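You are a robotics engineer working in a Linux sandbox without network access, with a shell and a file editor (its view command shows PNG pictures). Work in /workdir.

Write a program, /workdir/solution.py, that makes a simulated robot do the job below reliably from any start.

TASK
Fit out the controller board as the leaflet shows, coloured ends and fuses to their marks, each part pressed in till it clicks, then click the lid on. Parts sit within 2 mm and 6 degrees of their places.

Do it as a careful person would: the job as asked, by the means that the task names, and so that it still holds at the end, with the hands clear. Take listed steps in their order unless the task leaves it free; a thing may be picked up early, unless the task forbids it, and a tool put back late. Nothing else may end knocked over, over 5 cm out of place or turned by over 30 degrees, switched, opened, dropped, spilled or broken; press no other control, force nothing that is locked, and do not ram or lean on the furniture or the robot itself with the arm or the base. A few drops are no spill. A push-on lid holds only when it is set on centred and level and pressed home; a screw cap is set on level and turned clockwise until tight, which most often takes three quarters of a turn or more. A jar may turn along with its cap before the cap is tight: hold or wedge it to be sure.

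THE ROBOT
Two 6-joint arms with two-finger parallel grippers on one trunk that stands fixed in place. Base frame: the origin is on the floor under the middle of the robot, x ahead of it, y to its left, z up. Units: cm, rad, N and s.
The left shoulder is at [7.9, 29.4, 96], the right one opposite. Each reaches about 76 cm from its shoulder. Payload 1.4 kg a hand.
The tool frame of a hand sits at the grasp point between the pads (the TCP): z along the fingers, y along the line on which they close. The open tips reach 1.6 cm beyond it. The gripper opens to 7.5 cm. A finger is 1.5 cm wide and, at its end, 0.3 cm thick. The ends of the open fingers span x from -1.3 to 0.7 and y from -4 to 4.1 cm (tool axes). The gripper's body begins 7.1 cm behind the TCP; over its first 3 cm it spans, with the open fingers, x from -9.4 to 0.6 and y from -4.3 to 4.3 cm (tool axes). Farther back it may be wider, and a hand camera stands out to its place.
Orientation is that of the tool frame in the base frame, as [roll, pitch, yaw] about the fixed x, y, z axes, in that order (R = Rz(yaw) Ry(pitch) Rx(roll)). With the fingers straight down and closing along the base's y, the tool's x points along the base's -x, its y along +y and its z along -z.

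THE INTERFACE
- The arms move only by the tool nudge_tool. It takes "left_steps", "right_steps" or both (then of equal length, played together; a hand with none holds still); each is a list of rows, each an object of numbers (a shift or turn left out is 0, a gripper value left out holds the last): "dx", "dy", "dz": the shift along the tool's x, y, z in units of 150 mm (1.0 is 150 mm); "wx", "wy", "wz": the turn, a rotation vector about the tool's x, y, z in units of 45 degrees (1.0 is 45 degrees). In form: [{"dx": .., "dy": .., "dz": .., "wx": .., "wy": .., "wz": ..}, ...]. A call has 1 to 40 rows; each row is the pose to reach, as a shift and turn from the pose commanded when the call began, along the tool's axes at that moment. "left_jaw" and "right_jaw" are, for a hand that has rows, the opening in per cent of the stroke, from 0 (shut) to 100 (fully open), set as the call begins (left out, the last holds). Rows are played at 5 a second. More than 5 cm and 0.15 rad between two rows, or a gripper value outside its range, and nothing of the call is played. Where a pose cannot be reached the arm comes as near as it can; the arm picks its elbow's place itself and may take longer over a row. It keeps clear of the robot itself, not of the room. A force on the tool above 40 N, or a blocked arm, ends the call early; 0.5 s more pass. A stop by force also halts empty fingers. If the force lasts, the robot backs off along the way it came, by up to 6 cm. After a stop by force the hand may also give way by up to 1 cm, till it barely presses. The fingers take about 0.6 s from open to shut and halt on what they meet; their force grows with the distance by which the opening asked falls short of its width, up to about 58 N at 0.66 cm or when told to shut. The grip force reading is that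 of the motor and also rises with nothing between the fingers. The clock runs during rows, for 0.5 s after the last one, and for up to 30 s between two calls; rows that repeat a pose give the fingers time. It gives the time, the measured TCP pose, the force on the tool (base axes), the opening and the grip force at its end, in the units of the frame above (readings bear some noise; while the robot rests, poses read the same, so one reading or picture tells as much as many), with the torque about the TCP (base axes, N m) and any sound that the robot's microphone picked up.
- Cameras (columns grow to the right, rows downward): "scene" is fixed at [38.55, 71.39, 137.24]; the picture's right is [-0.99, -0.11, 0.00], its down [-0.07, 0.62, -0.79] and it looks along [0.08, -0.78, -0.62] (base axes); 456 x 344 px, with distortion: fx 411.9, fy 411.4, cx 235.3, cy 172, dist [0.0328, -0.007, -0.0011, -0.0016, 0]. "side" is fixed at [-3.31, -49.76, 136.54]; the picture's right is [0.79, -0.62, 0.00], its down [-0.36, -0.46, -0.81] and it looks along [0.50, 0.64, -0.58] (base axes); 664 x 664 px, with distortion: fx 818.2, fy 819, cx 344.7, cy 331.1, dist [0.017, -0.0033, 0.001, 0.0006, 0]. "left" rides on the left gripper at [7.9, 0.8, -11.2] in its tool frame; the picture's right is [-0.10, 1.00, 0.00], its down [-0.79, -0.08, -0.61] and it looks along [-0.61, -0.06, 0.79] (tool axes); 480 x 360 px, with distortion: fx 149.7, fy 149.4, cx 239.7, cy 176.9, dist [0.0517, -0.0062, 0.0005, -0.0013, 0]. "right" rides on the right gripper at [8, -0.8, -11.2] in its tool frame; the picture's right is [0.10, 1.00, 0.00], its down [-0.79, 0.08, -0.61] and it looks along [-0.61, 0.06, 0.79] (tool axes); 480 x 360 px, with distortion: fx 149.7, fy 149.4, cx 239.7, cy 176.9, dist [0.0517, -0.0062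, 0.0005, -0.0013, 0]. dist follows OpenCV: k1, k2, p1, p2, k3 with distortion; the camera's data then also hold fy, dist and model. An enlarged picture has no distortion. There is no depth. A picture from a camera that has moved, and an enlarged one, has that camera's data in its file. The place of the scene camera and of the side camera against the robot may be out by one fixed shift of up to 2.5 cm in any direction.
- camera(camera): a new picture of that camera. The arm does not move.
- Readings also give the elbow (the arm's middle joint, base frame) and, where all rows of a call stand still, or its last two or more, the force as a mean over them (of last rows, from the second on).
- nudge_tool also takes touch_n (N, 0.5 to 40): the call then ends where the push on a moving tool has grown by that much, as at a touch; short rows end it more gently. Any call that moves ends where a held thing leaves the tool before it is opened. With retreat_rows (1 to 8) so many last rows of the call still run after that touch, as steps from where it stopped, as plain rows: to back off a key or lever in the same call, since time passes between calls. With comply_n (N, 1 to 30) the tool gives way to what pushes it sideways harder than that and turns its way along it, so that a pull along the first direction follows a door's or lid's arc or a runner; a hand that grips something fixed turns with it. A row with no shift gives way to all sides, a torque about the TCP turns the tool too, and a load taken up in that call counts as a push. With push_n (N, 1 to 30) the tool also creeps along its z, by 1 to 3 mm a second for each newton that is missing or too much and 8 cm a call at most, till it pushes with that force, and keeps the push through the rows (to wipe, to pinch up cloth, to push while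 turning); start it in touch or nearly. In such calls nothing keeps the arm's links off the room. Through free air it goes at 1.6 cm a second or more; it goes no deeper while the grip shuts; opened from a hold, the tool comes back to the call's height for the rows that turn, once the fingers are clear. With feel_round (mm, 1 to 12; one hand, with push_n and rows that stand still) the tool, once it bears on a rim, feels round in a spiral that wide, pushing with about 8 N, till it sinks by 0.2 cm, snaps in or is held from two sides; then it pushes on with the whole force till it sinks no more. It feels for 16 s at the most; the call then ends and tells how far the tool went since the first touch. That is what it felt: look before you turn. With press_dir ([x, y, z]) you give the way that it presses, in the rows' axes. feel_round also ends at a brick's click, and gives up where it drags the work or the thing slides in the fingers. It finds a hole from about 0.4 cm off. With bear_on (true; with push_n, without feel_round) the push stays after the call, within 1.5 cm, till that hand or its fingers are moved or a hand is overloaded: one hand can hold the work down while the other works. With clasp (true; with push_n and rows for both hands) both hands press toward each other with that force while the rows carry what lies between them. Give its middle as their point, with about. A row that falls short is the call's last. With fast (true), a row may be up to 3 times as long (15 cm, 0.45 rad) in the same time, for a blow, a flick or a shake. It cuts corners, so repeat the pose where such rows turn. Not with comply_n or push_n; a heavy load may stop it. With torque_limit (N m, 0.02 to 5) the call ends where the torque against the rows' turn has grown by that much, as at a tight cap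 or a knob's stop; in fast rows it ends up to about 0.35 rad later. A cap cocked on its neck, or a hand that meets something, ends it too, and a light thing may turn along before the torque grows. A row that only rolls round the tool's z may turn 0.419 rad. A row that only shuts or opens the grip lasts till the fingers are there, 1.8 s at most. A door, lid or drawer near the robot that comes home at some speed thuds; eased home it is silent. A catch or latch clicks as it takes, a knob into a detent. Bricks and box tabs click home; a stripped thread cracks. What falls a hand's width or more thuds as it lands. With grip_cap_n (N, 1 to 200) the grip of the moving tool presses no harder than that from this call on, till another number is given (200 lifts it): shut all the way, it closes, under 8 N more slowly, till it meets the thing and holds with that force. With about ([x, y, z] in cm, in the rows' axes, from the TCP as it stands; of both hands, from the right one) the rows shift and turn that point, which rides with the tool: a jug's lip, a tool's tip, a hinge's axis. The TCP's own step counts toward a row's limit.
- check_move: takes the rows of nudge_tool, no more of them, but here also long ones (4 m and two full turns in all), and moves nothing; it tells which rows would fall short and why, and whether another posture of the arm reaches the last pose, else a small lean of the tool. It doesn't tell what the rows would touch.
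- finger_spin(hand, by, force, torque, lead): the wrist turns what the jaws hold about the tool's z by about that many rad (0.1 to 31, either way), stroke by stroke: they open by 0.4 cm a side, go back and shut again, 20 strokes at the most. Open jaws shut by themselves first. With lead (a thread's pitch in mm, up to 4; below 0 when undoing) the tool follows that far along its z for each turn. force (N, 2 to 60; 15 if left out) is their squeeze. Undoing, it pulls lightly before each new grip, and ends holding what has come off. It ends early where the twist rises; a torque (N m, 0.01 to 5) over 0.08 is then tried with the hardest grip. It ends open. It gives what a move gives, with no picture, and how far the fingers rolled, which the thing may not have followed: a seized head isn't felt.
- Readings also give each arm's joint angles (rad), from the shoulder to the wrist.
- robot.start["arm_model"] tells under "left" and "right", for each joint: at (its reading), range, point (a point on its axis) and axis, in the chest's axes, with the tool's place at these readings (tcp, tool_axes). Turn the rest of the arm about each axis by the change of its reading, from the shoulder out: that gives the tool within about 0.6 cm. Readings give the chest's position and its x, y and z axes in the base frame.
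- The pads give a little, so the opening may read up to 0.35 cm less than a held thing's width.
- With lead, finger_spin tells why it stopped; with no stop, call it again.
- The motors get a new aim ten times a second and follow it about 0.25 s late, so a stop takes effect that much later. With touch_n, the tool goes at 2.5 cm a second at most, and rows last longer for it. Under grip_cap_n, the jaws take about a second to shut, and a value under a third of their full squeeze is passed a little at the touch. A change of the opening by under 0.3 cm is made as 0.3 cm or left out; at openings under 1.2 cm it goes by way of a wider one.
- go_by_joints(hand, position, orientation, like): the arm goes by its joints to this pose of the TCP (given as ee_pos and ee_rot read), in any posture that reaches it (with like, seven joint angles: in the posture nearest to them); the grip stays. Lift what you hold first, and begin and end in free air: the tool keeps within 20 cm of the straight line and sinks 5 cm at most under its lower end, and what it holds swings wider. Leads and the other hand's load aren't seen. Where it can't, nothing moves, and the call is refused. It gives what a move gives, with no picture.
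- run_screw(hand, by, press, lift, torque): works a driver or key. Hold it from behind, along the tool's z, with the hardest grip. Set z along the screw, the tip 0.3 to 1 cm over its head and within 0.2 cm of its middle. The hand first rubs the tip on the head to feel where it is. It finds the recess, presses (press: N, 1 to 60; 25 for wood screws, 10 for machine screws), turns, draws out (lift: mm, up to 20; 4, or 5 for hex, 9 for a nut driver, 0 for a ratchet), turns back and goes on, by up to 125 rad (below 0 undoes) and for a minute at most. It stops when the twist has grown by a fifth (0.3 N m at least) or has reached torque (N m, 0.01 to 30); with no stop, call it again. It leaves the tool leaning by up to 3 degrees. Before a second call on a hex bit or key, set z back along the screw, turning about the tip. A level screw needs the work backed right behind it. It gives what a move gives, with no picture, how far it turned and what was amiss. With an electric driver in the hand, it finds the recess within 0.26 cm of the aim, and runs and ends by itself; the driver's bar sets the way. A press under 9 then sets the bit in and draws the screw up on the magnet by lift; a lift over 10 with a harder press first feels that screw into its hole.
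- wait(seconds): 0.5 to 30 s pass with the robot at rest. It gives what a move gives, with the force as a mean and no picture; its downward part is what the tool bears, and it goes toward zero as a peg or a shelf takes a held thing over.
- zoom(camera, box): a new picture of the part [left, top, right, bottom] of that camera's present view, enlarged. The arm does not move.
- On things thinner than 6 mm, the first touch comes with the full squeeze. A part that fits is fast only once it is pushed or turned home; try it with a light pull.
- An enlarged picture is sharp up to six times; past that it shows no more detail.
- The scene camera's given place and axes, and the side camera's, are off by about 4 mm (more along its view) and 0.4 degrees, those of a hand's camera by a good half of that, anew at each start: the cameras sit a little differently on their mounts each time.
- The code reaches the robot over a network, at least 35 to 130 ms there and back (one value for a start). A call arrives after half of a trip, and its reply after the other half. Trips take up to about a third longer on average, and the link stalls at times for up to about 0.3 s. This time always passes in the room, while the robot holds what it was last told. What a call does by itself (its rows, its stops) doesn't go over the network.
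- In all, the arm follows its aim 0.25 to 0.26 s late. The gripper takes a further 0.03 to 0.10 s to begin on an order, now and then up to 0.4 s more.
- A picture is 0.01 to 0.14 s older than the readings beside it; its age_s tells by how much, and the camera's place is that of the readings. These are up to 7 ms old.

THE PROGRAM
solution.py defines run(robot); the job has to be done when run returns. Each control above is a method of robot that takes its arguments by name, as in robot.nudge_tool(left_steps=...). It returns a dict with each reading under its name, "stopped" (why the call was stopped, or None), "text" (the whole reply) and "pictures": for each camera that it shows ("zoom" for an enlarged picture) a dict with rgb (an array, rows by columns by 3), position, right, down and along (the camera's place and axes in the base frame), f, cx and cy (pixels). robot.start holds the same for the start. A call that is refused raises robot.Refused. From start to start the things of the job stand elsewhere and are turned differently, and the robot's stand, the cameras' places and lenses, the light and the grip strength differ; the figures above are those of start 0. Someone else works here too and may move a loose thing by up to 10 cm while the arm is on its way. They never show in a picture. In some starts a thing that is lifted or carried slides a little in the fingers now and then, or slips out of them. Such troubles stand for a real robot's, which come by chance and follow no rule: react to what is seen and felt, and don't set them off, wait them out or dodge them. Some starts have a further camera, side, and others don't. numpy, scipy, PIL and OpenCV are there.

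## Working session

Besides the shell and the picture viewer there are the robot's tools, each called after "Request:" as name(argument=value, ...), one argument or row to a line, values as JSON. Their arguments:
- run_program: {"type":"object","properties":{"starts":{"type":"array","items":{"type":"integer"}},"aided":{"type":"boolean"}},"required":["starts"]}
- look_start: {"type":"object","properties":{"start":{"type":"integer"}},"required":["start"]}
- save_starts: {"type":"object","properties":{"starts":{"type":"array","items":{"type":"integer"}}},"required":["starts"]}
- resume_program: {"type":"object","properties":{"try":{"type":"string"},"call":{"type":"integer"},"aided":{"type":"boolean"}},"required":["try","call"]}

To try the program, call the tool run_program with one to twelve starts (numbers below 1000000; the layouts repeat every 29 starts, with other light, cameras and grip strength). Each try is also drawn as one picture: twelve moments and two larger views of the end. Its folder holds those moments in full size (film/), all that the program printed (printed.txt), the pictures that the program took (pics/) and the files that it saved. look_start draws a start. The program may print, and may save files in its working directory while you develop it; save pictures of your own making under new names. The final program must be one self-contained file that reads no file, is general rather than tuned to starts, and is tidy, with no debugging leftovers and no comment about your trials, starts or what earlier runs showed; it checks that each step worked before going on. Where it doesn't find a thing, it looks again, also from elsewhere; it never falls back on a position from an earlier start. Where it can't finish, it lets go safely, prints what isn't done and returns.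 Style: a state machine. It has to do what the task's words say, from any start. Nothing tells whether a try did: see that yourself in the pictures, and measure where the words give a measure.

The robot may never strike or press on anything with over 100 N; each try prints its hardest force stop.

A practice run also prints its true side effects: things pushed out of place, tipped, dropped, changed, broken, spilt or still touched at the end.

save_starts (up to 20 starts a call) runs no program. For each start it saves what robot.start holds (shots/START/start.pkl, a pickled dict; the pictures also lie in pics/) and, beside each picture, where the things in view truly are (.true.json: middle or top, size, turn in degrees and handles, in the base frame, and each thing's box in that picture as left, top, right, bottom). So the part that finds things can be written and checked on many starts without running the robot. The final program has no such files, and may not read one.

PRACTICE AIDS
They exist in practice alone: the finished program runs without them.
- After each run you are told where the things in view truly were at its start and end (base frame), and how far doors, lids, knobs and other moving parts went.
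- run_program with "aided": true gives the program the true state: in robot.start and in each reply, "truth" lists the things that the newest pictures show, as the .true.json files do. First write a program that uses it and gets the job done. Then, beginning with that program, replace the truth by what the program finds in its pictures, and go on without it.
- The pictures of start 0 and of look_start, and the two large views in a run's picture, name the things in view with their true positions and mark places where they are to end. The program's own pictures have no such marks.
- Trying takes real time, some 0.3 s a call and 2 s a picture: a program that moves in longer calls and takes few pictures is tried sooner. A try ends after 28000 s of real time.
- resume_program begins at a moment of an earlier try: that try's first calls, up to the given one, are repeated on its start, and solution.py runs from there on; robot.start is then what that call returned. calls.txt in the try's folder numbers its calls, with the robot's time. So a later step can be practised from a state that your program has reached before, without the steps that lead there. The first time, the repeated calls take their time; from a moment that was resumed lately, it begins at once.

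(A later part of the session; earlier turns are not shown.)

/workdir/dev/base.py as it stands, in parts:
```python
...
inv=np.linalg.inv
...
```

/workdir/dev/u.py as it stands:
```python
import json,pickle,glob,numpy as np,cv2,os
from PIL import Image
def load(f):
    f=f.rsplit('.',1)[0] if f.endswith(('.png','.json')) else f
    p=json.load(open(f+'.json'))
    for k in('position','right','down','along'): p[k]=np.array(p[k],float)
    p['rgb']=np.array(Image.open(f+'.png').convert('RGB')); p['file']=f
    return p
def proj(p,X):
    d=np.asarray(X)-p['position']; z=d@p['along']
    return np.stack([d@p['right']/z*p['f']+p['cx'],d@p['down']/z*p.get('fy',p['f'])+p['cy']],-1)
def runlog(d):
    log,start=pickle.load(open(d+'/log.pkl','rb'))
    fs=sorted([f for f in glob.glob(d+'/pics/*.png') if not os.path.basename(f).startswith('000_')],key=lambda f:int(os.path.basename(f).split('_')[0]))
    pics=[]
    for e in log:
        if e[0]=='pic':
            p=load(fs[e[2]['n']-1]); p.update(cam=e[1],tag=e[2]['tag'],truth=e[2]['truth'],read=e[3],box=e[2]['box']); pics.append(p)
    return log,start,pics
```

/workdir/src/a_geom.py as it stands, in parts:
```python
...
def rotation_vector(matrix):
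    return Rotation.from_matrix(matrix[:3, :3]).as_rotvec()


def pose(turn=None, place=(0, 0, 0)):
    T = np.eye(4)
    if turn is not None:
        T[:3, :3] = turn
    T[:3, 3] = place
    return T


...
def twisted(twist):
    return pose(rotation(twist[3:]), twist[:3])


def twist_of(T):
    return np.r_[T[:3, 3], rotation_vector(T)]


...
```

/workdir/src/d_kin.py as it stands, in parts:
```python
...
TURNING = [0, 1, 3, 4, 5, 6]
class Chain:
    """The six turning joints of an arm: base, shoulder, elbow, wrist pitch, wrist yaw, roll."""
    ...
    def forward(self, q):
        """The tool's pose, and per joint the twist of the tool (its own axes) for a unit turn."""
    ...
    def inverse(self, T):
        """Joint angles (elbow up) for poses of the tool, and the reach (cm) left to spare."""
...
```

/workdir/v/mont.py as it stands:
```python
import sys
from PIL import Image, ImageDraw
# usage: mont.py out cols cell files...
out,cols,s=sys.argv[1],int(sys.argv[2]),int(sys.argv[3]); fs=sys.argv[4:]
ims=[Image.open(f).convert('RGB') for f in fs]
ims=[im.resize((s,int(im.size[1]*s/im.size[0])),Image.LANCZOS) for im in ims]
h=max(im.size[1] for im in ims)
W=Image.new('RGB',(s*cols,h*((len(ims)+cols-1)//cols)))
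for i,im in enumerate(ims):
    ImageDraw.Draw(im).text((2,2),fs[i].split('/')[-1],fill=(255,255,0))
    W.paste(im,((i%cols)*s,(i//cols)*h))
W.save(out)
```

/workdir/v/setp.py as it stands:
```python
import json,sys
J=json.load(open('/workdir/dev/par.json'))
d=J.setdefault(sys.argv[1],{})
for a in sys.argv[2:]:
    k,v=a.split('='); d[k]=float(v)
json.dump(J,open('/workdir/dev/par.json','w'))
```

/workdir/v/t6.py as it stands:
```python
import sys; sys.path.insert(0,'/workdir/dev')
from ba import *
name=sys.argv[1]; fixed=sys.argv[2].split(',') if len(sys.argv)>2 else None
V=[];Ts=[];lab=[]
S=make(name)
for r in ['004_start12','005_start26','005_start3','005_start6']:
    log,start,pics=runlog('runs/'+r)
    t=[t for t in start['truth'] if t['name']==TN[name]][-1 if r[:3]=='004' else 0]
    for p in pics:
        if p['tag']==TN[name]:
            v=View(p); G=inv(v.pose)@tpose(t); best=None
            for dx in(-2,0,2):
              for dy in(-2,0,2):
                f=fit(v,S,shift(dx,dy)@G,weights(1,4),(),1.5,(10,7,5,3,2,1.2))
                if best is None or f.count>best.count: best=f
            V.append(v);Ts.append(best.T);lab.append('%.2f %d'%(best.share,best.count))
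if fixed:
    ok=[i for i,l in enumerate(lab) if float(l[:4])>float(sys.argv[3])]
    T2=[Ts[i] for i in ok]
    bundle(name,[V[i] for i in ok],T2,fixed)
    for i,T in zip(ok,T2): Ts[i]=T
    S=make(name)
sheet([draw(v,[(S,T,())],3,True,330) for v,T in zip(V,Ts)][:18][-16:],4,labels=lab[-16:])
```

View /workdir/v/b.png

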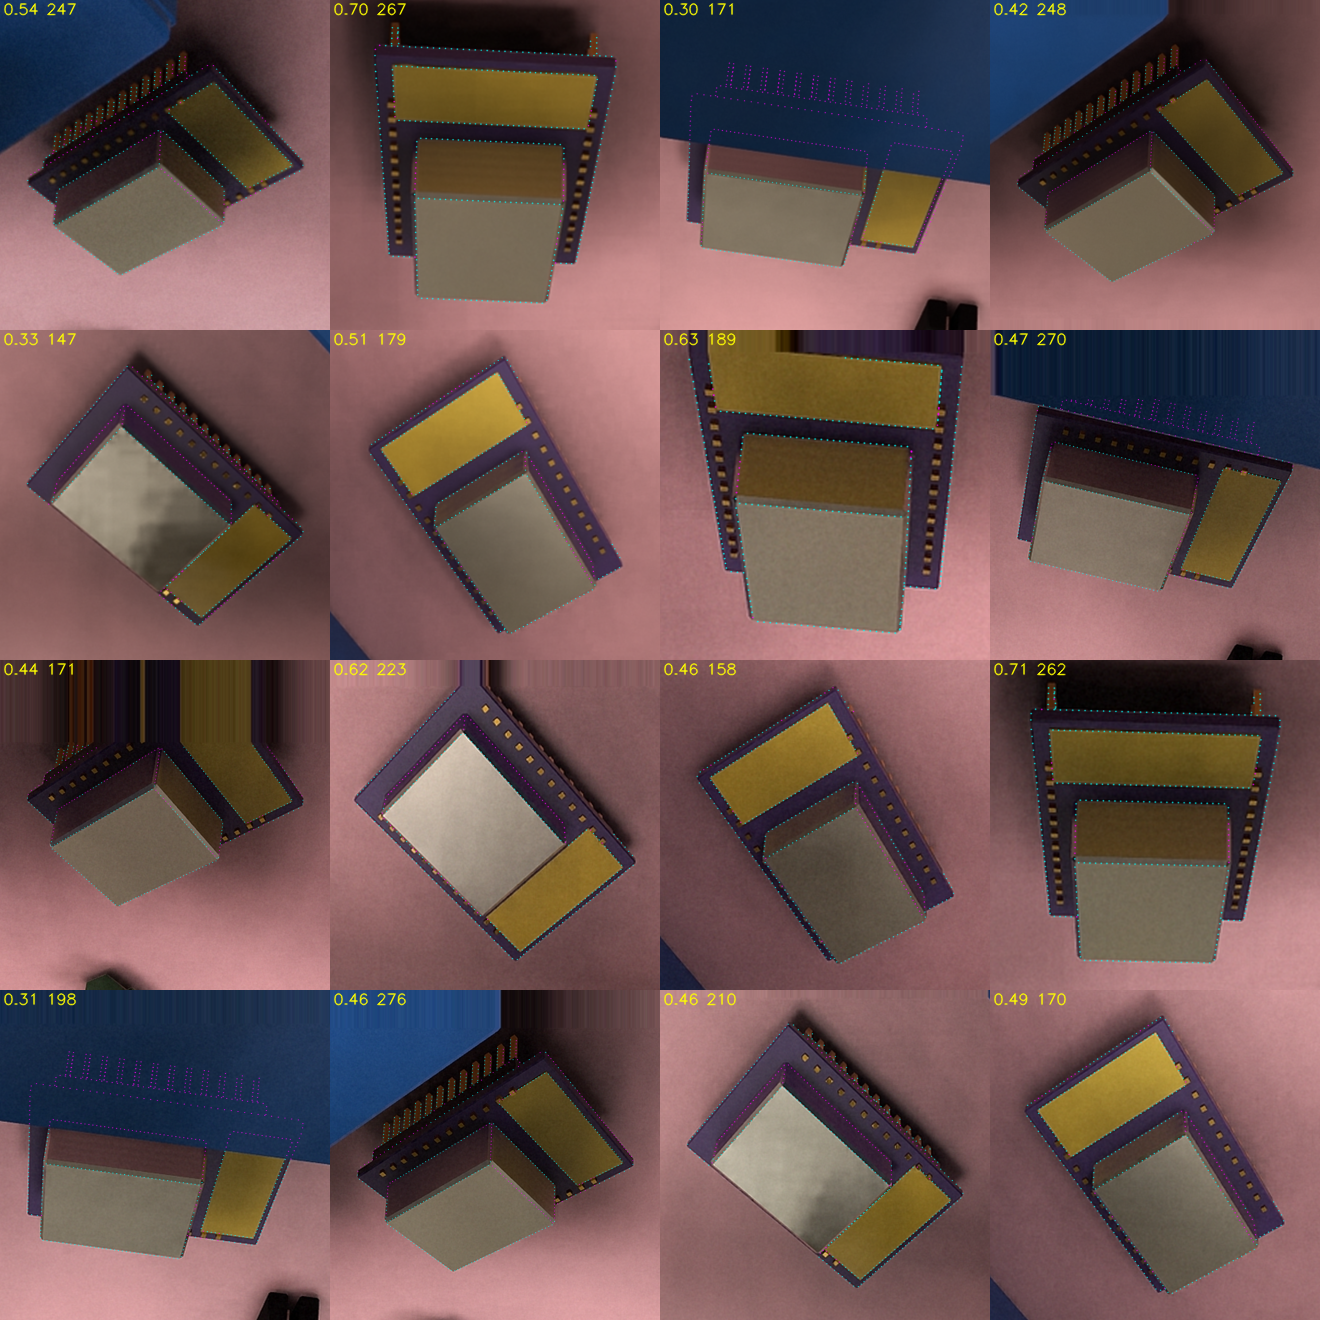

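View /workdir/v/a.png

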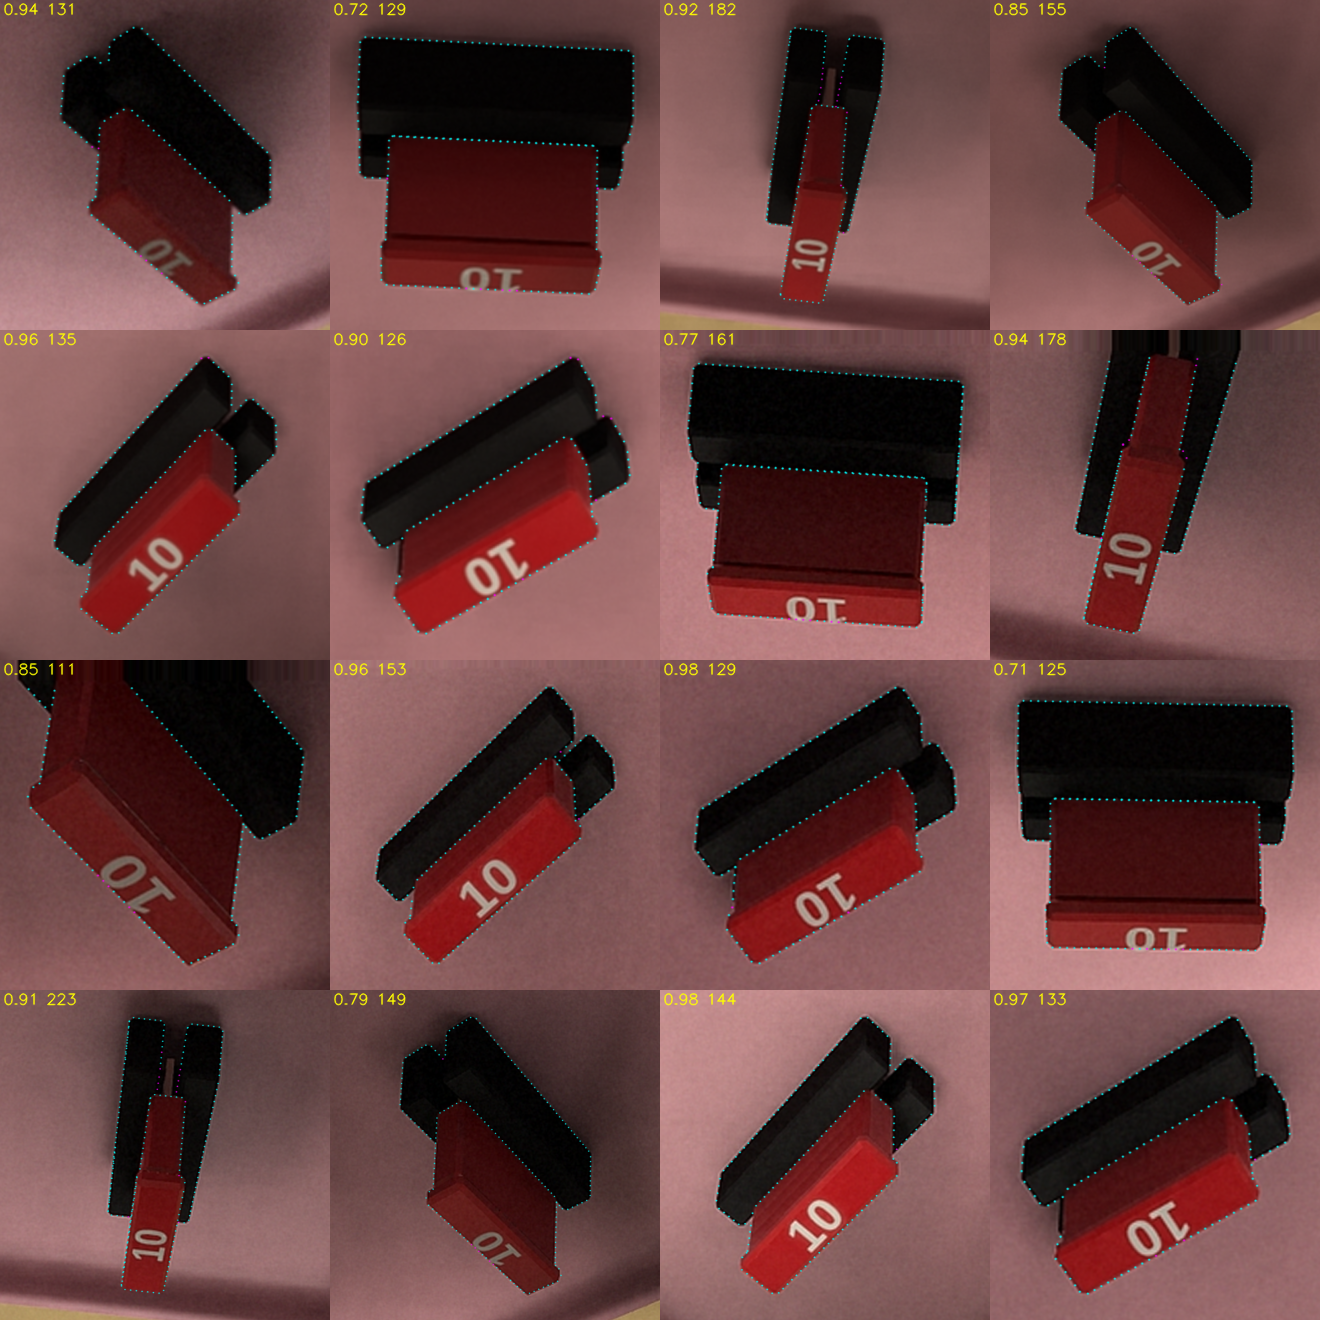

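```bash
cd /workdir && python3 v/setp.py radio hy=0 hl=3.05; python3 v/t6.py radio top,W,px,pw 0.4; python3 v/mont.py v/b.png 3 480 runs/004_start12/pics/11[468]_*.png runs/005_start26/pics/2{28,30,32,35,37,39,41,43}_*.png; python3 v/mont.py v/c.png 4 400 runs/005_start{26,3}/pics/2{44,45,46,47,48,49,50}_*.png 2>&1 | tail -1; grep -n "fingers" -B3 -A8 dev/e2.py; ls runs/005_start3/pics | tail -16
```

```text
radio 15 [0.456 0.771] L=3.982 z0=0.823 z1=1.006 hz=0.587 hl=3.110 hy=0.104 sw=1.743 sl=2.349 sy=0.499 gw=2.231 gl=0.921 gy=-1.452
FileNotFoundError: [Errno 2] No such file or directory: 'runs/005_start3/pics/249_*.png'
27-    b.go('left',tool([30,8,92],0,0))
28-    for w in (7.5,3,1,0):
29-        for h in('left','right'):
30:            b.nudge(h,[{}]*3,jaw=w); b.look(h,(b.T(h)@[0,0,0,1])[:3],3 if w>5 else 6,'fingers')
31-    b.look('left',b.T('right')[:3,3],4,'other'); b.look('right',b.T('left')[:3,3],4,'other')
32-    b.look('left',b.T('right')[:3,3]+[0,0,8],1.3,'other')
33-    for h in('left','right'):
34-        for cam in('scene','side'): b.look(cam,b.T(h)[:3,3]+[0,0,5],3,'other')
35-    b.save(); print(time.time()-t0)
241_zoom.json
241_zoom.png
242_zoom.json
242_zoom.png
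243_zoom.json
243_zoom.png
244_zoom.json
244_zoom.png
245_zoom.json
245_zoom.png
246_zoom.json
246_zoom.png
247_zoom.json
247_zoom.png
248_zoom.json
248_zoom.png
```

View /workdir/v/b.png

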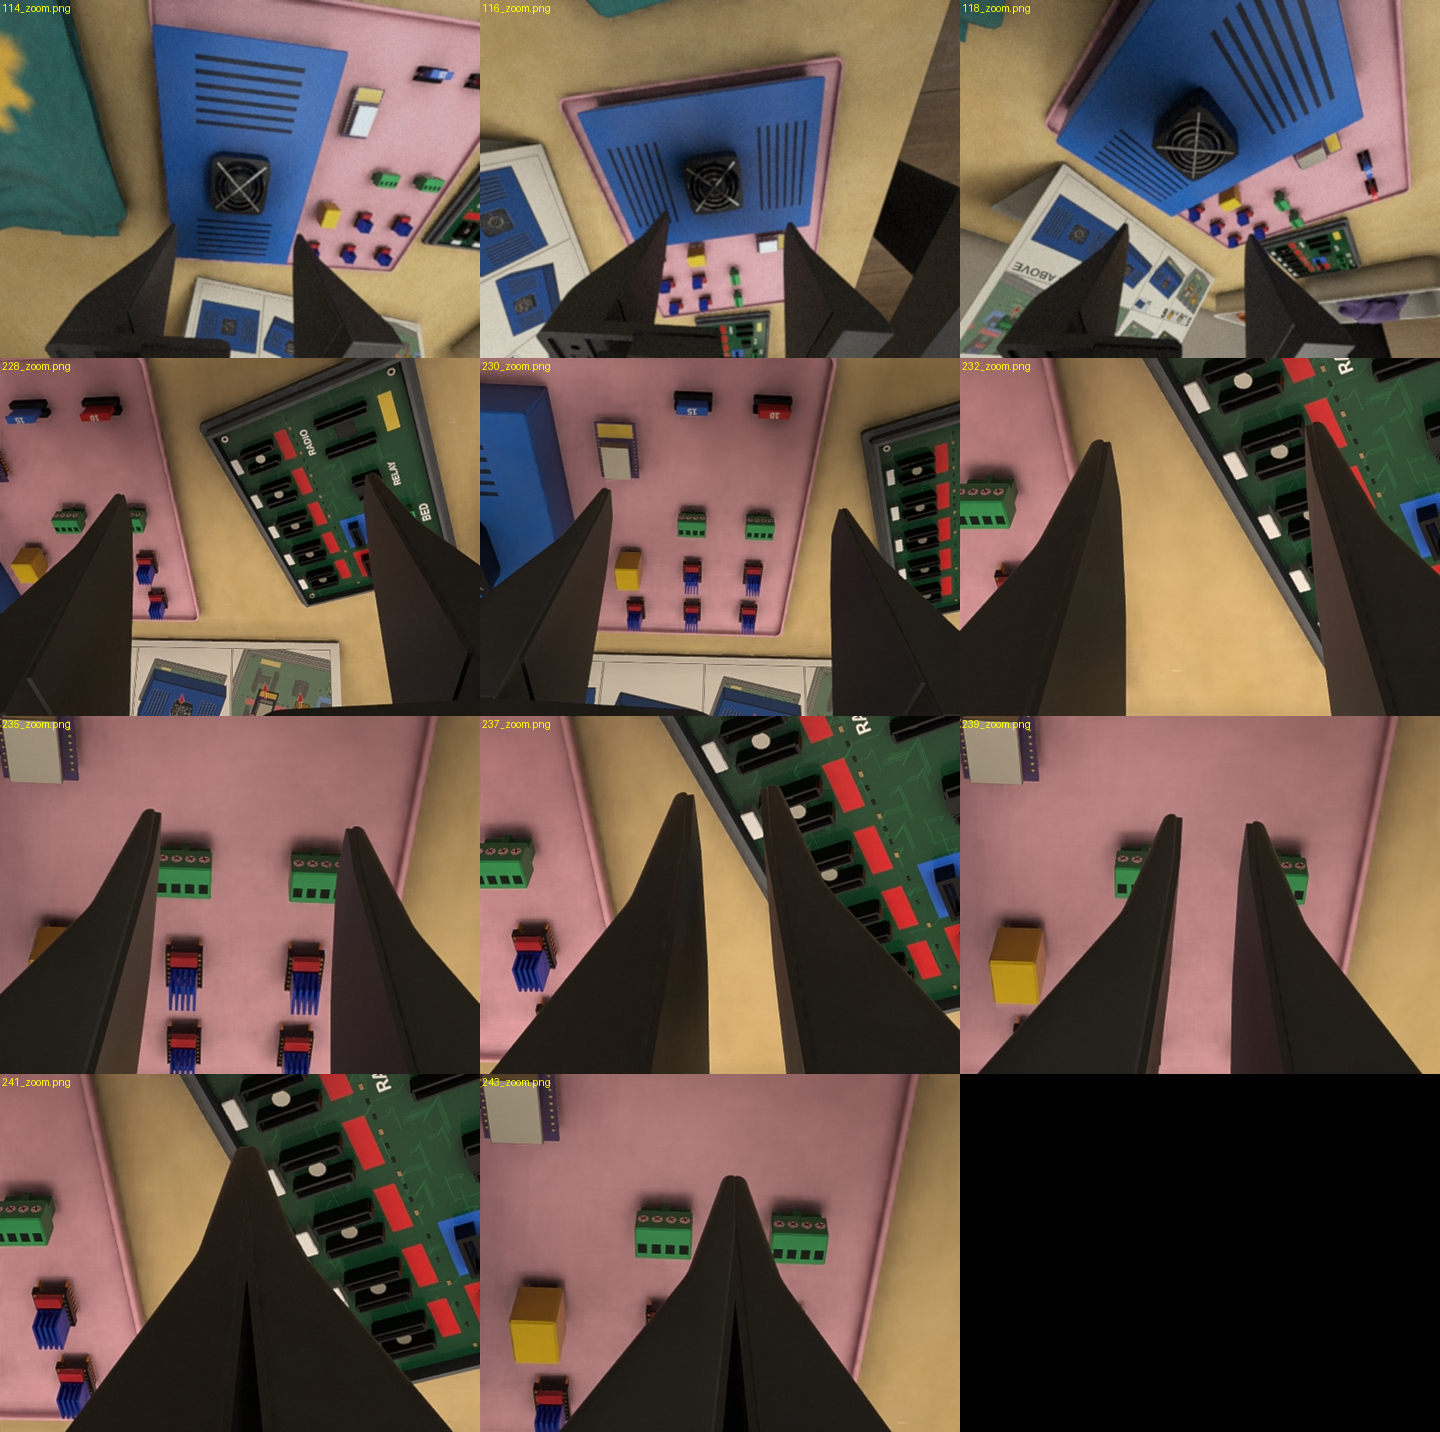

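```bash
cd /workdir && python3 v/mont.py v/c.png 4 400 runs/005_start26/pics/2{44,45,46,47,48,49,50}_*.png runs/005_start3/pics/24[2-8]_*.png
```

```text
(no output)
```

View /workdir/v/c.png

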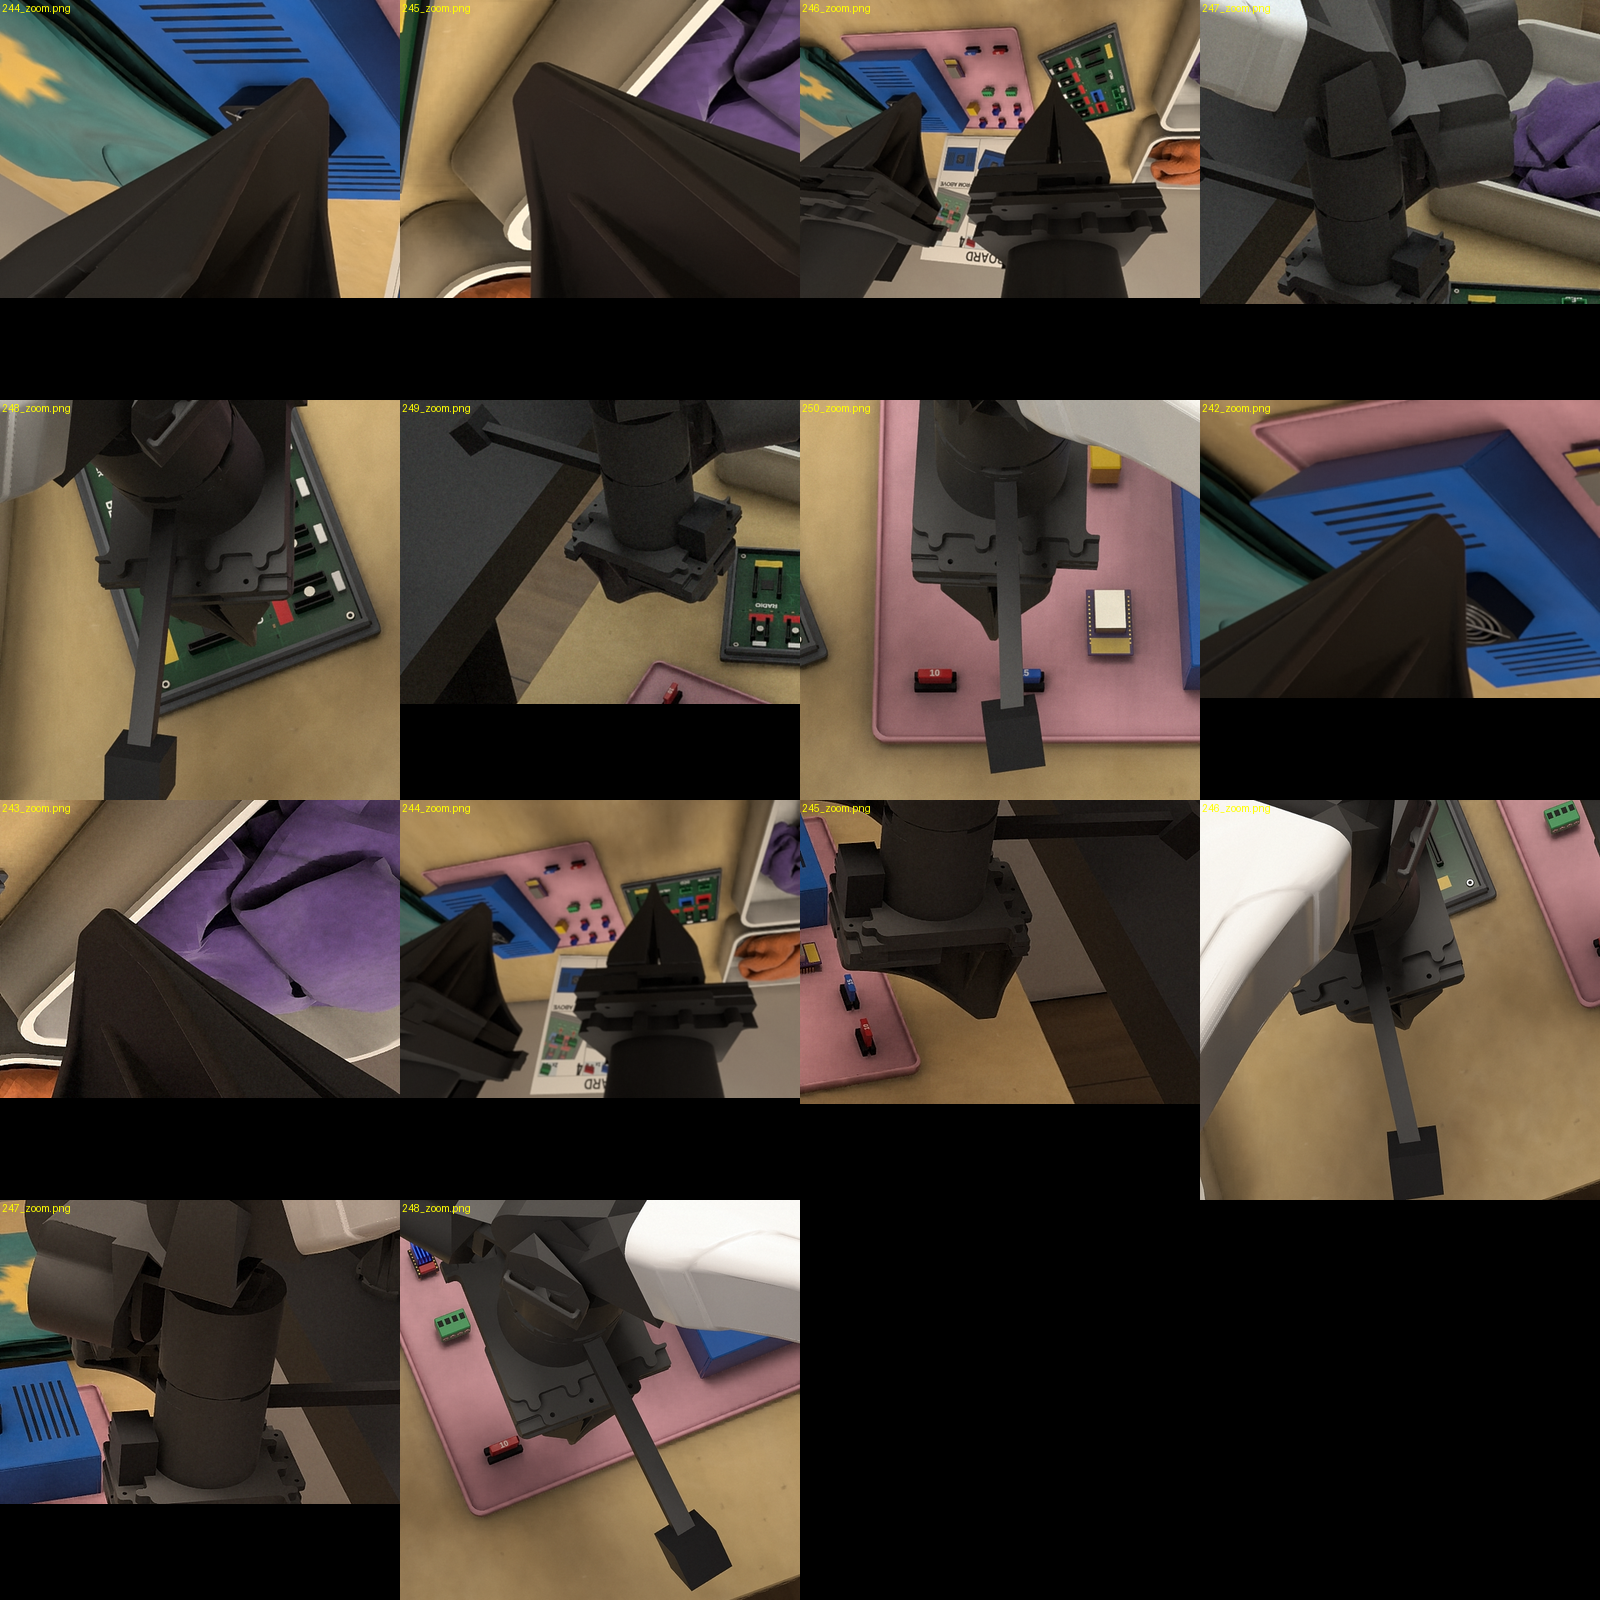

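```bash
cd /workdir && cat > v/t7.py <<'E'
import sys; sys.path.insert(0,'/workdir/dev')
from pm import *
exec(open('src/d_kin.py').read())
np.set_printoptions(precision=2,suppress=True,linewidth=170)
log,start=pickle.load(open('runs/005_start26/log.pkl','rb'))
def TT(r,h): return pose(Rotation.from_euler('xyz',r[h+'_ee_rot']).as_matrix(),r[h+'_ee_pos'])
h='left'; C=TT(start,h); ch=Chain(start,h); M=C; n=0
for e in log:
    if e[0]=='move' and e[1]==h:
        r=e[2][h+'_steps'][-1]; d=twisted(np.array([r.get(k,0) for k in('dx','dy','dz','wx','wy','wz')])*np.r_[15,15,15,[np.pi/4]*3])
        C=C@d; M0=M; M=TT(e[3],h)
        print(n,'cmd',twist_of(d)[:3],'chain',(M[:3,3]-C[:3,3]),rotation_vector(M@inv(C))/DEG,' meas',(M[:3,3]-(M0@d)[:3,3]),rotation_vector(M@inv(M0@d))/DEG,'dq',(ch.inverse(M)[0]-ch.inverse(C)[0])/DEG); n+=1
        if e[3]['stopped']: C=M; print(e[3]['stopped'])
print(e[3]['text'])
E
python3 v/t7.py | cut -c1-200 | (head -12; echo; tail -50)
```

```text
0 cmd [ 2.07 10.22  3.99] chain [-0.32  0.19 -0.03] [0.77 0.92 0.83]  meas [-0.32  0.19 -0.03] [0.77 0.92 0.83] dq [-0.02  0.24 -0.03  0.92  0.41  0.81]
1 cmd [-8.49 -7.71  6.52] chain [-0.37  0.36  0.06] [0.98 0.67 1.79]  meas [-0.05 -0.04  0.33] [ 0.21 -0.26  0.95] dq [ 0.06 -0.39  0.32  0.57  0.84  1.82]
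2 cmd [ 0.58  8.43 -1.57] chain [ 0.18 -0.18 -0.23] [-0.78 -0.26 -1.02]  meas [ 0.56 -0.78 -0.21] [-1.76 -0.93 -2.81] dq [ 0.02 -0.29  0.9  -1.21 -0.5  -1.05]
3 cmd [ 0.34 -3.62 -1.5 ] chain [-0.61  0.26 -0.08] [ 0.64  1.51 -1.8 ]  meas [-0.74  0.37  0.13] [ 1.43  1.75 -0.79] dq [-0.08 -0.1   0.03  1.49 -0.83 -1.7 ]
4 cmd [-1.84 -4.81  8.04] chain [0.26 0.15 0.05] [ 0.39 -0.99 -1.85]  meas [ 1.22 -0.07  0.29] [-0.29 -2.49 -0.06] dq [-0.01 -0.17  0.1  -0.75  0.71 -1.9 ]
5 cmd [ 4.42 12.14 -4.72] chain [-0.19  0.17 -0.19] [0.69 0.74 1.68]  meas [-0.52 -0.35 -0.05] [0.29 1.71 3.54] dq [ 0.02  0.47 -0.28  0.84  0.59  1.61]
6 cmd [-8.41  2.09  1.04] chain [ 0.05 -0.31  0.02] [-1.03 -0.5   1.8 ]  meas [ 0.16 -0.72  0.35] [-1.7  -1.26  0.12] dq [ 0.02 -0.22  0.19 -0.98 -0.49  1.83]
7 cmd [6.27 1.   0.47] chain [-0.37  0.26 -0.11] [ 0.47  0.58 -2.  ]  meas [-0.24  0.5  -0.04] [ 1.5   1.07 -3.8 ] dq [ 0.01  0.24 -0.18  0.79  0.38 -1.98]
8 cmd [ 9.79 -2.06  1.63] chain [ 0.3  -0.16  0.08] [-0.23 -0.81  1.28]  meas [ 1.01 -0.55  0.23] [-0.71 -1.39  3.27] dq [-0.02 -0.49  0.59 -1.03  0.15  1.26]
9 cmd [-4.23  9.8   1.  ] chain [-0.96  0.19 -0.46] [-0.08  2.27  0.42]  meas [-1.04  0.38 -0.48] [ 0.12  3.08 -0.86] dq [-0.06  0.06  0.44  1.68 -0.91  0.8 ]
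10 cmd [ 2.4  -1.58 -2.75] chain [ 0.36 -0.27  0.05] [-0.33 -0.51 -2.08]  meas [ 1.25 -0.44  0.38] [-0.28 -2.77 -2.49] dq [-0.01  0.03 -0.08 -1.34 -0.29 -2.22]
11 cmd [ 7.04 -5.1   1.01] chain [ 0.31 -0.06  0.04] [-0.15 -1.01  1.87]  meas [ 0.21  0.19 -0.05] [ 0.15 -0.5   3.95] dq [-0.16 -0.21  0.17 -0.83  0.56  1.7 ]

6.3
left_ee_pos: [29.7, 7.97, 91.98]
left_ee_rot: [-3.135, -0.009, 3.131]
left_wrist_force: [-0.7, 0.8, -0.3]
left_mean force: [-0.9, 0.4, -0.29]
left_torque: [-0.03, 0.01, -0.01]
left_grip_width: 0.0
left_gripper_force: 38.5
left_joint angles: [0.66, 0.349, 0.0, 1.655, 1.14, 1.56, 0.649]
left_elbow: [14.7, 23.19, 120.8]
right_ee_pos: [29.97, -7.93, 91.97]
right_ee_rot: [-3.14, 0.012, 3.103]
right_wrist_force: [2.4, 2.0, 0.5]
right_mean force: [2.82, 2.18, 0.86]
right_torque: [-0.02, -0.01, -0.02]
right_grip_width: 0.0
right_gripper_force: 36.5
right_joint angles: [0.661, 0.342, 0.0, 1.662, 1.129, 1.58, 0.7]
right_elbow: [14.61, -23.3, 120.89]
right joints allow a turn about the tool's z of: [1.396, 0.0]
chest position: [0.02, 0.01, 95.99]
chest axes: [[1.0, 0.0, 0.0], [0.0, 1.0, 0.0], [0.0, 0.0, 1.0]]
```

```bash
cd /workdir && cat > v/t7.py <<'E'
import sys; sys.path.insert(0,'/workdir/dev')
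from pm import *
exec(open('src/d_kin.py').read())
np.set_printoptions(precision=2,suppress=True,linewidth=170,formatter={'float':lambda x:'%6.2f'%x})
log,start=pickle.load(open('runs/%s/log.pkl'%sys.argv[1],'rb'))
def TT(r,h): return pose(Rotation.from_euler('xyz',r[h+'_ee_rot']).as_matrix(),r[h+'_ee_pos'])
h='left'; C=TT(start,h); ch=Chain(start,h); M=C; n=0
for e in log:
    if e[0]=='move' and e[1]==h:
        r=e[2][h+'_steps'][-1]; d=twisted(np.array([r.get(k,0) for k in('dx','dy','dz','wx','wy','wz')])*np.r_[15,15,15,[np.pi/4]*3])
        C0=C; C=C@d; M0=M; M=TT(e[3],h)
        print('%2d'%n,'dcmd',(ch.inverse(C)[0]-ch.inverse(C0)[0])/DEG,'moved',(ch.inverse(M)[0]-ch.inverse(M0)[0])/DEG,'lag',(ch.inverse(C)[0]-ch.inverse(M)[0])/DEG); n+=1
        if e[3]['stopped']: C=M; print(e[3]['stopped'])
E
python3 v/t7.py 005_start26| tail -36
```

```text
16 dcmd [  9.01   4.76 -13.31  38.00  -1.74 -76.86] moved [  8.96   4.59 -13.43  35.81  -1.39 -74.45] lag [  0.15   0.10   0.02   0.73   0.68  -1.26]
17 dcmd [-10.69 -14.10  20.43 -26.10 -21.43  18.61] moved [-10.44 -13.72  20.10 -23.29 -19.78  16.09] lag [ -0.10  -0.27   0.35  -2.08  -0.96   1.26]
18 dcmd [ -4.43  29.19 -44.20  31.44   5.13 110.82] moved [ -4.35  28.40 -43.18  28.38   4.79 110.42] lag [ -0.18   0.52  -0.67   0.98  -0.63   1.66]
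19 dcmd [  6.70  -9.84  11.50  -9.55 -14.91 -141.19] moved [  6.55  -8.92  10.45  -8.95 -14.74 -137.59] lag [ -0.02  -0.39   0.38   0.39  -0.79  -1.94]
20 dcmd [  8.58   8.56  -6.78  10.39  23.16  55.33] moved [  8.64   7.81  -6.07  10.37  21.95  52.22] lag [ -0.09   0.36  -0.34   0.41   0.41   1.17]
21 dcmd [-10.77  12.85 -21.36   3.42   0.72  52.57] moved [-10.83  12.82 -21.79   4.28   0.79  52.63] lag [ -0.03   0.39   0.09  -0.44   0.35   1.11]
22 dcmd [ -4.81 -22.25  33.54 -20.72  21.29  24.96] moved [ -4.96 -21.70  33.54 -20.19  20.43  24.60] lag [  0.13  -0.16   0.10  -0.98   1.21   1.46]
23 dcmd [ 11.38  -7.04   9.26   0.85 -22.40 -75.89] moved [ 11.48  -7.02   9.47  -0.70 -20.56 -72.69] lag [  0.03  -0.18  -0.12   0.57  -0.63  -1.74]
24 dcmd [-12.77  34.44 -48.79  18.28   0.73  31.48] moved [-12.68  34.30 -48.81  17.78   0.00  28.17] lag [ -0.06  -0.04  -0.10   1.08   0.10   1.57]
25 dcmd [ 13.50  -7.43  14.51   0.38   3.91 -75.61] moved [ 13.42  -6.91  13.91   2.39   3.48 -72.51] lag [  0.02  -0.56   0.49  -0.94   0.53  -1.52]
26 dcmd [ -1.74 -23.32  35.03 -26.38  17.43 121.20] moved [ -1.91 -23.65  35.48 -27.53  17.25 118.33] lag [  0.20  -0.23   0.04   0.22   0.72   1.34]
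27 dcmd [ -8.40   1.59  -2.60   1.89 -17.13 -38.19] moved [ -8.14   1.13  -2.27   1.39 -15.85 -35.63] lag [ -0.06   0.23  -0.28   0.71  -0.56  -1.22]
28 dcmd [ -0.12   0.37  -0.60   0.22  -0.02  -0.12] moved [ -0.00   0.43  -0.67   0.48  -0.25  -0.76] lag [ -0.18   0.16  -0.21   0.45  -0.32  -0.58]
29 dcmd [ -0.18   0.55  -0.90   0.34  -0.03  -0.18] moved [ -0.24   0.47  -0.96   0.41  -0.13  -0.13] lag [ -0.13   0.23  -0.16   0.38  -0.22  -0.63]
30 dcmd [ -0.60   1.86  -3.09   1.18  -0.10  -0.59] moved [ -0.53   1.84  -3.13   1.07   0.09  -0.43] lag [ -0.19   0.25  -0.11   0.48  -0.41  -0.80]
31 dcmd [  0.12  -0.38   0.63  -0.24   0.02   0.12] moved [ -0.04  -0.10   0.33   0.18  -0.07  -0.23] lag [ -0.03  -0.03   0.18   0.06  -0.31  -0.45]
32 dcmd [  0.18  -0.56   0.93  -0.36   0.03   0.18] moved [  0.21  -0.20   0.83  -0.07  -0.05  -0.02] lag [ -0.07  -0.39   0.28  -0.23  -0.24  -0.25]
33 dcmd [  0.62  -1.82   3.03  -1.16   0.10   0.61] moved [  0.59  -1.81   3.16  -0.68   0.02  -0.04] lag [ -0.04  -0.39   0.15  -0.70  -0.16   0.40]
34 dcmd [ -0.25  -0.19   0.32  -0.15  -0.04  -0.24] moved [ -0.18  -0.31   0.52  -0.43  -0.06   0.08] lag [ -0.10  -0.26  -0.05  -0.42  -0.14   0.08]
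35 dcmd [ -0.37  -0.28   0.47  -0.22  -0.06  -0.37] moved [ -0.39  -0.10   0.07   0.02  -0.02  -0.11] lag [ -0.08  -0.44   0.36  -0.67  -0.19  -0.18]
36 dcmd [ -1.26  -0.90   1.50  -0.71  -0.21  -1.24] moved [ -1.25  -1.14   1.72  -0.60  -0.01  -0.72] lag [ -0.08  -0.20   0.13  -0.78  -0.38  -0.70]
37 dcmd [  0.25   0.17  -0.29   0.14   0.04   0.25] moved [  0.16   0.06  -0.19  -0.18  -0.12  -0.15] lag [  0.01  -0.09   0.04  -0.46  -0.22  -0.30]
38 dcmd [  0.38   0.27  -0.44   0.21   0.06   0.38] moved [  0.30   0.08  -0.40   0.12  -0.02   0.00] lag [  0.08   0.10  -0.01  -0.37  -0.14   0.07]
39 dcmd [  1.24   0.93  -1.55   0.73   0.20   1.23] moved [  1.36   0.72  -1.40  -0.00   0.05   0.66] lag [ -0.04   0.31  -0.16   0.36   0.01   0.64]
40 dcmd [ -0.00  -0.17  -0.21   0.38  -0.00  -0.00] moved [ -0.03   0.06  -0.20   0.41   0.02   0.17] lag [ -0.01   0.08  -0.17   0.33  -0.01   0.47]
41 dcmd [ -0.00  -0.26  -0.32   0.57  -0.00  -0.00] moved [  0.01  -0.11  -0.24   0.39  -0.03  -0.04] lag [ -0.02  -0.06  -0.25   0.52   0.03   0.52]
42 dcmd [ -0.00  -0.81  -1.12   1.93  -0.00  -0.00] moved [ -0.09  -0.52  -1.40   1.83  -0.04  -0.04] lag [  0.07  -0.35   0.02   0.61   0.07   0.56]
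43 dcmd [  0.00   0.16   0.23  -0.39   0.00   0.00] moved [  0.09  -0.00  -0.05   0.39   0.04   0.07] lag [ -0.03  -0.19   0.30  -0.17   0.03   0.49]
44 dcmd [  0.00   0.24   0.34  -0.58   0.00   0.00] moved [ -0.01   0.04   0.21  -0.08   0.06   0.11] lag [ -0.01   0.02   0.43  -0.67  -0.03   0.38]
45 dcmd [  0.00   0.86   1.05  -1.91   0.00   0.00] moved [ -0.00   0.69   1.19  -1.46  -0.05  -0.08] lag [ -0.01   0.18   0.29  -1.12   0.02   0.46]
46 dcmd [-48.82 -47.22  26.74  29.41  -5.71 -49.08] moved [-48.77 -47.25  27.35  27.36  -5.24 -47.10] lag [ -0.06   0.21  -0.32   0.94  -0.45  -1.52]
47 dcmd [ 59.40  32.53 -24.92  -7.24   0.15  58.67] moved [ 59.40  32.32 -24.47  -6.58  -0.53  56.18] lag [ -0.06   0.42  -0.77   0.28   0.23   0.97]
48 dcmd [  0.00   0.00   0.00   0.00   0.00   0.00] moved [  0.03   0.07  -0.00  -0.07  -0.00   0.43] lag [ -0.09   0.35  -0.77   0.36   0.23   0.54]
49 dcmd [  0.00   0.00   0.00   0.00   0.00   0.00] moved [ -0.13   0.22  -0.31   0.17  -0.07  -0.02] lag [  0.05   0.12  -0.46   0.18   0.30   0.56]
50 dcmd [  0.00   0.00   0.00   0.00   0.00   0.00] moved [  0.21  -0.07   0.12  -0.07   0.16   0.21] lag [ -0.16   0.19  -0.58   0.25   0.14   0.35]
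51 dcmd [  0.00   0.00   0.00   0.00   0.00   0.00] moved [ -0.18   0.06   0.01   0.02  -0.07  -0.01] lag [  0.02   0.14  -0.59   0.23   0.21   0.36]
```

```bash
cd /workdir && cat > v/t8.py <<'E'
import sys; sys.path.insert(0,'/workdir/dev')
from pm import *
exec(open('src/d_kin.py').read())
np.set_printoptions(precision=2,suppress=True,linewidth=170,formatter={'float':lambda x:'%6.3f'%x})
log,start=pickle.load(open('runs/%s/log.pkl'%sys.argv[1],'rb'))
def TT(r,h): return pose(Rotation.from_euler('xyz',r[h+'_ee_rot']).as_matrix(),r[h+'_ee_pos'])
h='left'; ch=Chain(start,h); A=[]
for e in log:
    if e[0]=='move':
        M=TT(e[3],h); q=np.array(e[3][h+'_joint angles'])[TURNING]; F=ch.forward(q)[0]
        A.append(np.r_[M[:3,3]-F[:3,3],rotation_vector(M@inv(F))/DEG])
        print(e[1][0],q,M[:3,3],A[-1],e[3]['chest position'])
print(np.mean(A,0),np.std(A,0))
print(start['arm_model']['left'])
E
python3 v/t8.py 005_start26| tail -22
```

```text
r [-0.375 -0.220  2.080  1.267  1.566 -0.363] [21.860 37.860 96.420] [-0.054 -0.005  0.002 -0.060  0.076  0.148] [0.02, 0.01, 95.99]
r [-0.375 -0.220  2.080  1.267  1.566 -0.363] [21.860 37.860 96.420] [-0.054 -0.005  0.002 -0.060  0.076  0.148] [0.02, 0.01, 95.99]
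r [-0.375 -0.220  2.080  1.267  1.566 -0.363] [21.860 37.860 96.420] [-0.054 -0.005  0.002 -0.060  0.076  0.148] [0.02, 0.01, 95.99]
r [-0.375 -0.220  2.080  1.267  1.566 -0.363] [21.850 37.860 96.420] [-0.064 -0.005  0.002 -0.060  0.076  0.033] [0.02, 0.01, 95.99]
r [-0.375 -0.220  2.080  1.267  1.566 -0.363] [21.850 37.850 96.420] [-0.064 -0.015  0.002 -0.060  0.076  0.033] [0.02, 0.01, 95.99]
r [-0.375 -0.220  2.080  1.267  1.566 -0.363] [21.850 37.850 96.420] [-0.064 -0.015  0.002 -0.060  0.076  0.033] [0.02, 0.01, 95.99]
r [-0.375 -0.220  2.080  1.267  1.566 -0.363] [21.850 37.850 96.420] [-0.064 -0.015  0.002 -0.060  0.076  0.033] [0.02, 0.01, 95.99]
r [-0.375 -0.220  2.080  1.267  1.566 -0.363] [21.850 37.850 96.420] [-0.064 -0.015  0.002 -0.060  0.076  0.033] [0.02, 0.01, 95.99]
r [-0.375 -0.220  2.080  1.269  1.566 -0.363] [21.850 37.850 96.420] [-0.019  0.002 -0.006 -0.018 -0.030  0.033] [0.02, 0.01, 95.99]
r [-0.375 -0.220  2.080  1.269  1.566 -0.363] [21.850 37.850 96.420] [-0.019  0.002 -0.006 -0.018 -0.030  0.033] [0.02, 0.01, 95.99]
r [-0.375 -0.220  2.080  1.269  1.566 -0.363] [21.850 37.850 96.420] [-0.019  0.002 -0.006 -0.018 -0.030  0.033] [0.02, 0.01, 95.99]
l [ 0.661  0.346  1.656  1.140  1.560  0.641] [29.630  8.010 92.050] [-0.066 -0.029  0.015 -0.008  0.009 -0.149] [0.02, 0.01, 95.99]
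l [ 0.663  0.347  1.655  1.140  1.560  0.648] [29.640  7.950 92.010] [-0.031  0.004 -0.017 -0.011  0.005 -0.035] [0.02, 0.01, 95.99]
r [ 0.663  0.347  1.655  1.140  1.560  0.648] [29.650  7.950 92.010] [-0.021  0.004 -0.017 -0.011  0.005 -0.035] [0.02, 0.01, 95.99]
l [ 0.660  0.351  1.653  1.141  1.559  0.648] [29.730  7.950 92.020] [-0.011 -0.043  0.066 -0.070 -0.051 -0.092] [0.02, 0.01, 95.99]
r [ 0.660  0.351  1.651  1.141  1.559  0.648] [29.740  7.940 92.010] [-0.046 -0.017  0.013  0.001  0.040 -0.092] [0.02, 0.01, 95.99]
l [ 0.663  0.349  1.655  1.140  1.560  0.649] [29.660  7.900 92.000] [-0.005 -0.046  0.034  0.033 -0.087  0.022] [0.02, 0.01, 95.99]
r [ 0.663  0.349  1.655  1.140  1.560  0.649] [29.660  7.900 92.000] [-0.005 -0.046  0.034  0.033 -0.087  0.022] [0.02, 0.01, 95.99]
l [ 0.660  0.349  1.655  1.140  1.560  0.649] [29.700  7.970 91.970] [-0.031 -0.047  0.004  0.034  0.028  0.022] [0.02, 0.01, 95.99]
r [ 0.660  0.349  1.655  1.140  1.560  0.649] [29.700  7.970 91.980] [-0.031 -0.047  0.014  0.034  0.028  0.022] [0.02, 0.01, 95.99]
[-0.030 -0.013  0.009 -0.005  0.015  0.012] [ 0.025  0.024  0.024  0.053  0.061  0.074]
{'at': [0.59341, 0.366, 0.0, 1.47323, 1.30795, 1.5783, 0.58259], 'range': [[-2.58309, 3.01942], [-1.53589, 2.05949], [0.0, 0.0], [0.03491, 3.05433], [-1.53589, 1.53589], [0.03491, 3.10669], [-2.05949, 2.05949]], 'point': [[6.0, 30.0, -4.09], [7.66, 28.88, 0.0], [7.66, 28.88, 0.0], [15.49, 23.6, 24.65], [36.39, 9.5, 23.94], [39.63, 7.31, 16.52], [36.36, 9.56, 13.01]], 'axis': [[0.0, 0.0, -1.0], [0.5592, 0.8291, 0.0], [0.0, 0.0, 0.0], [0.5592, 0.8291, 0.0], [0.5592, 0.8291, 0.0], [0.829, -0.5592, -0.0056], [0.0005, -0.0093, 1.0]], 'slides': [False, False, False, False, False, False, False], 'tcp': [31.95, 9.73, -0.09], 'tool_axes': [[-0.9999,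 0.0108, 0.0006], [0.0108, 0.9999, 0.0093], [-0.0005, 0.0093, -1.0]]}
```

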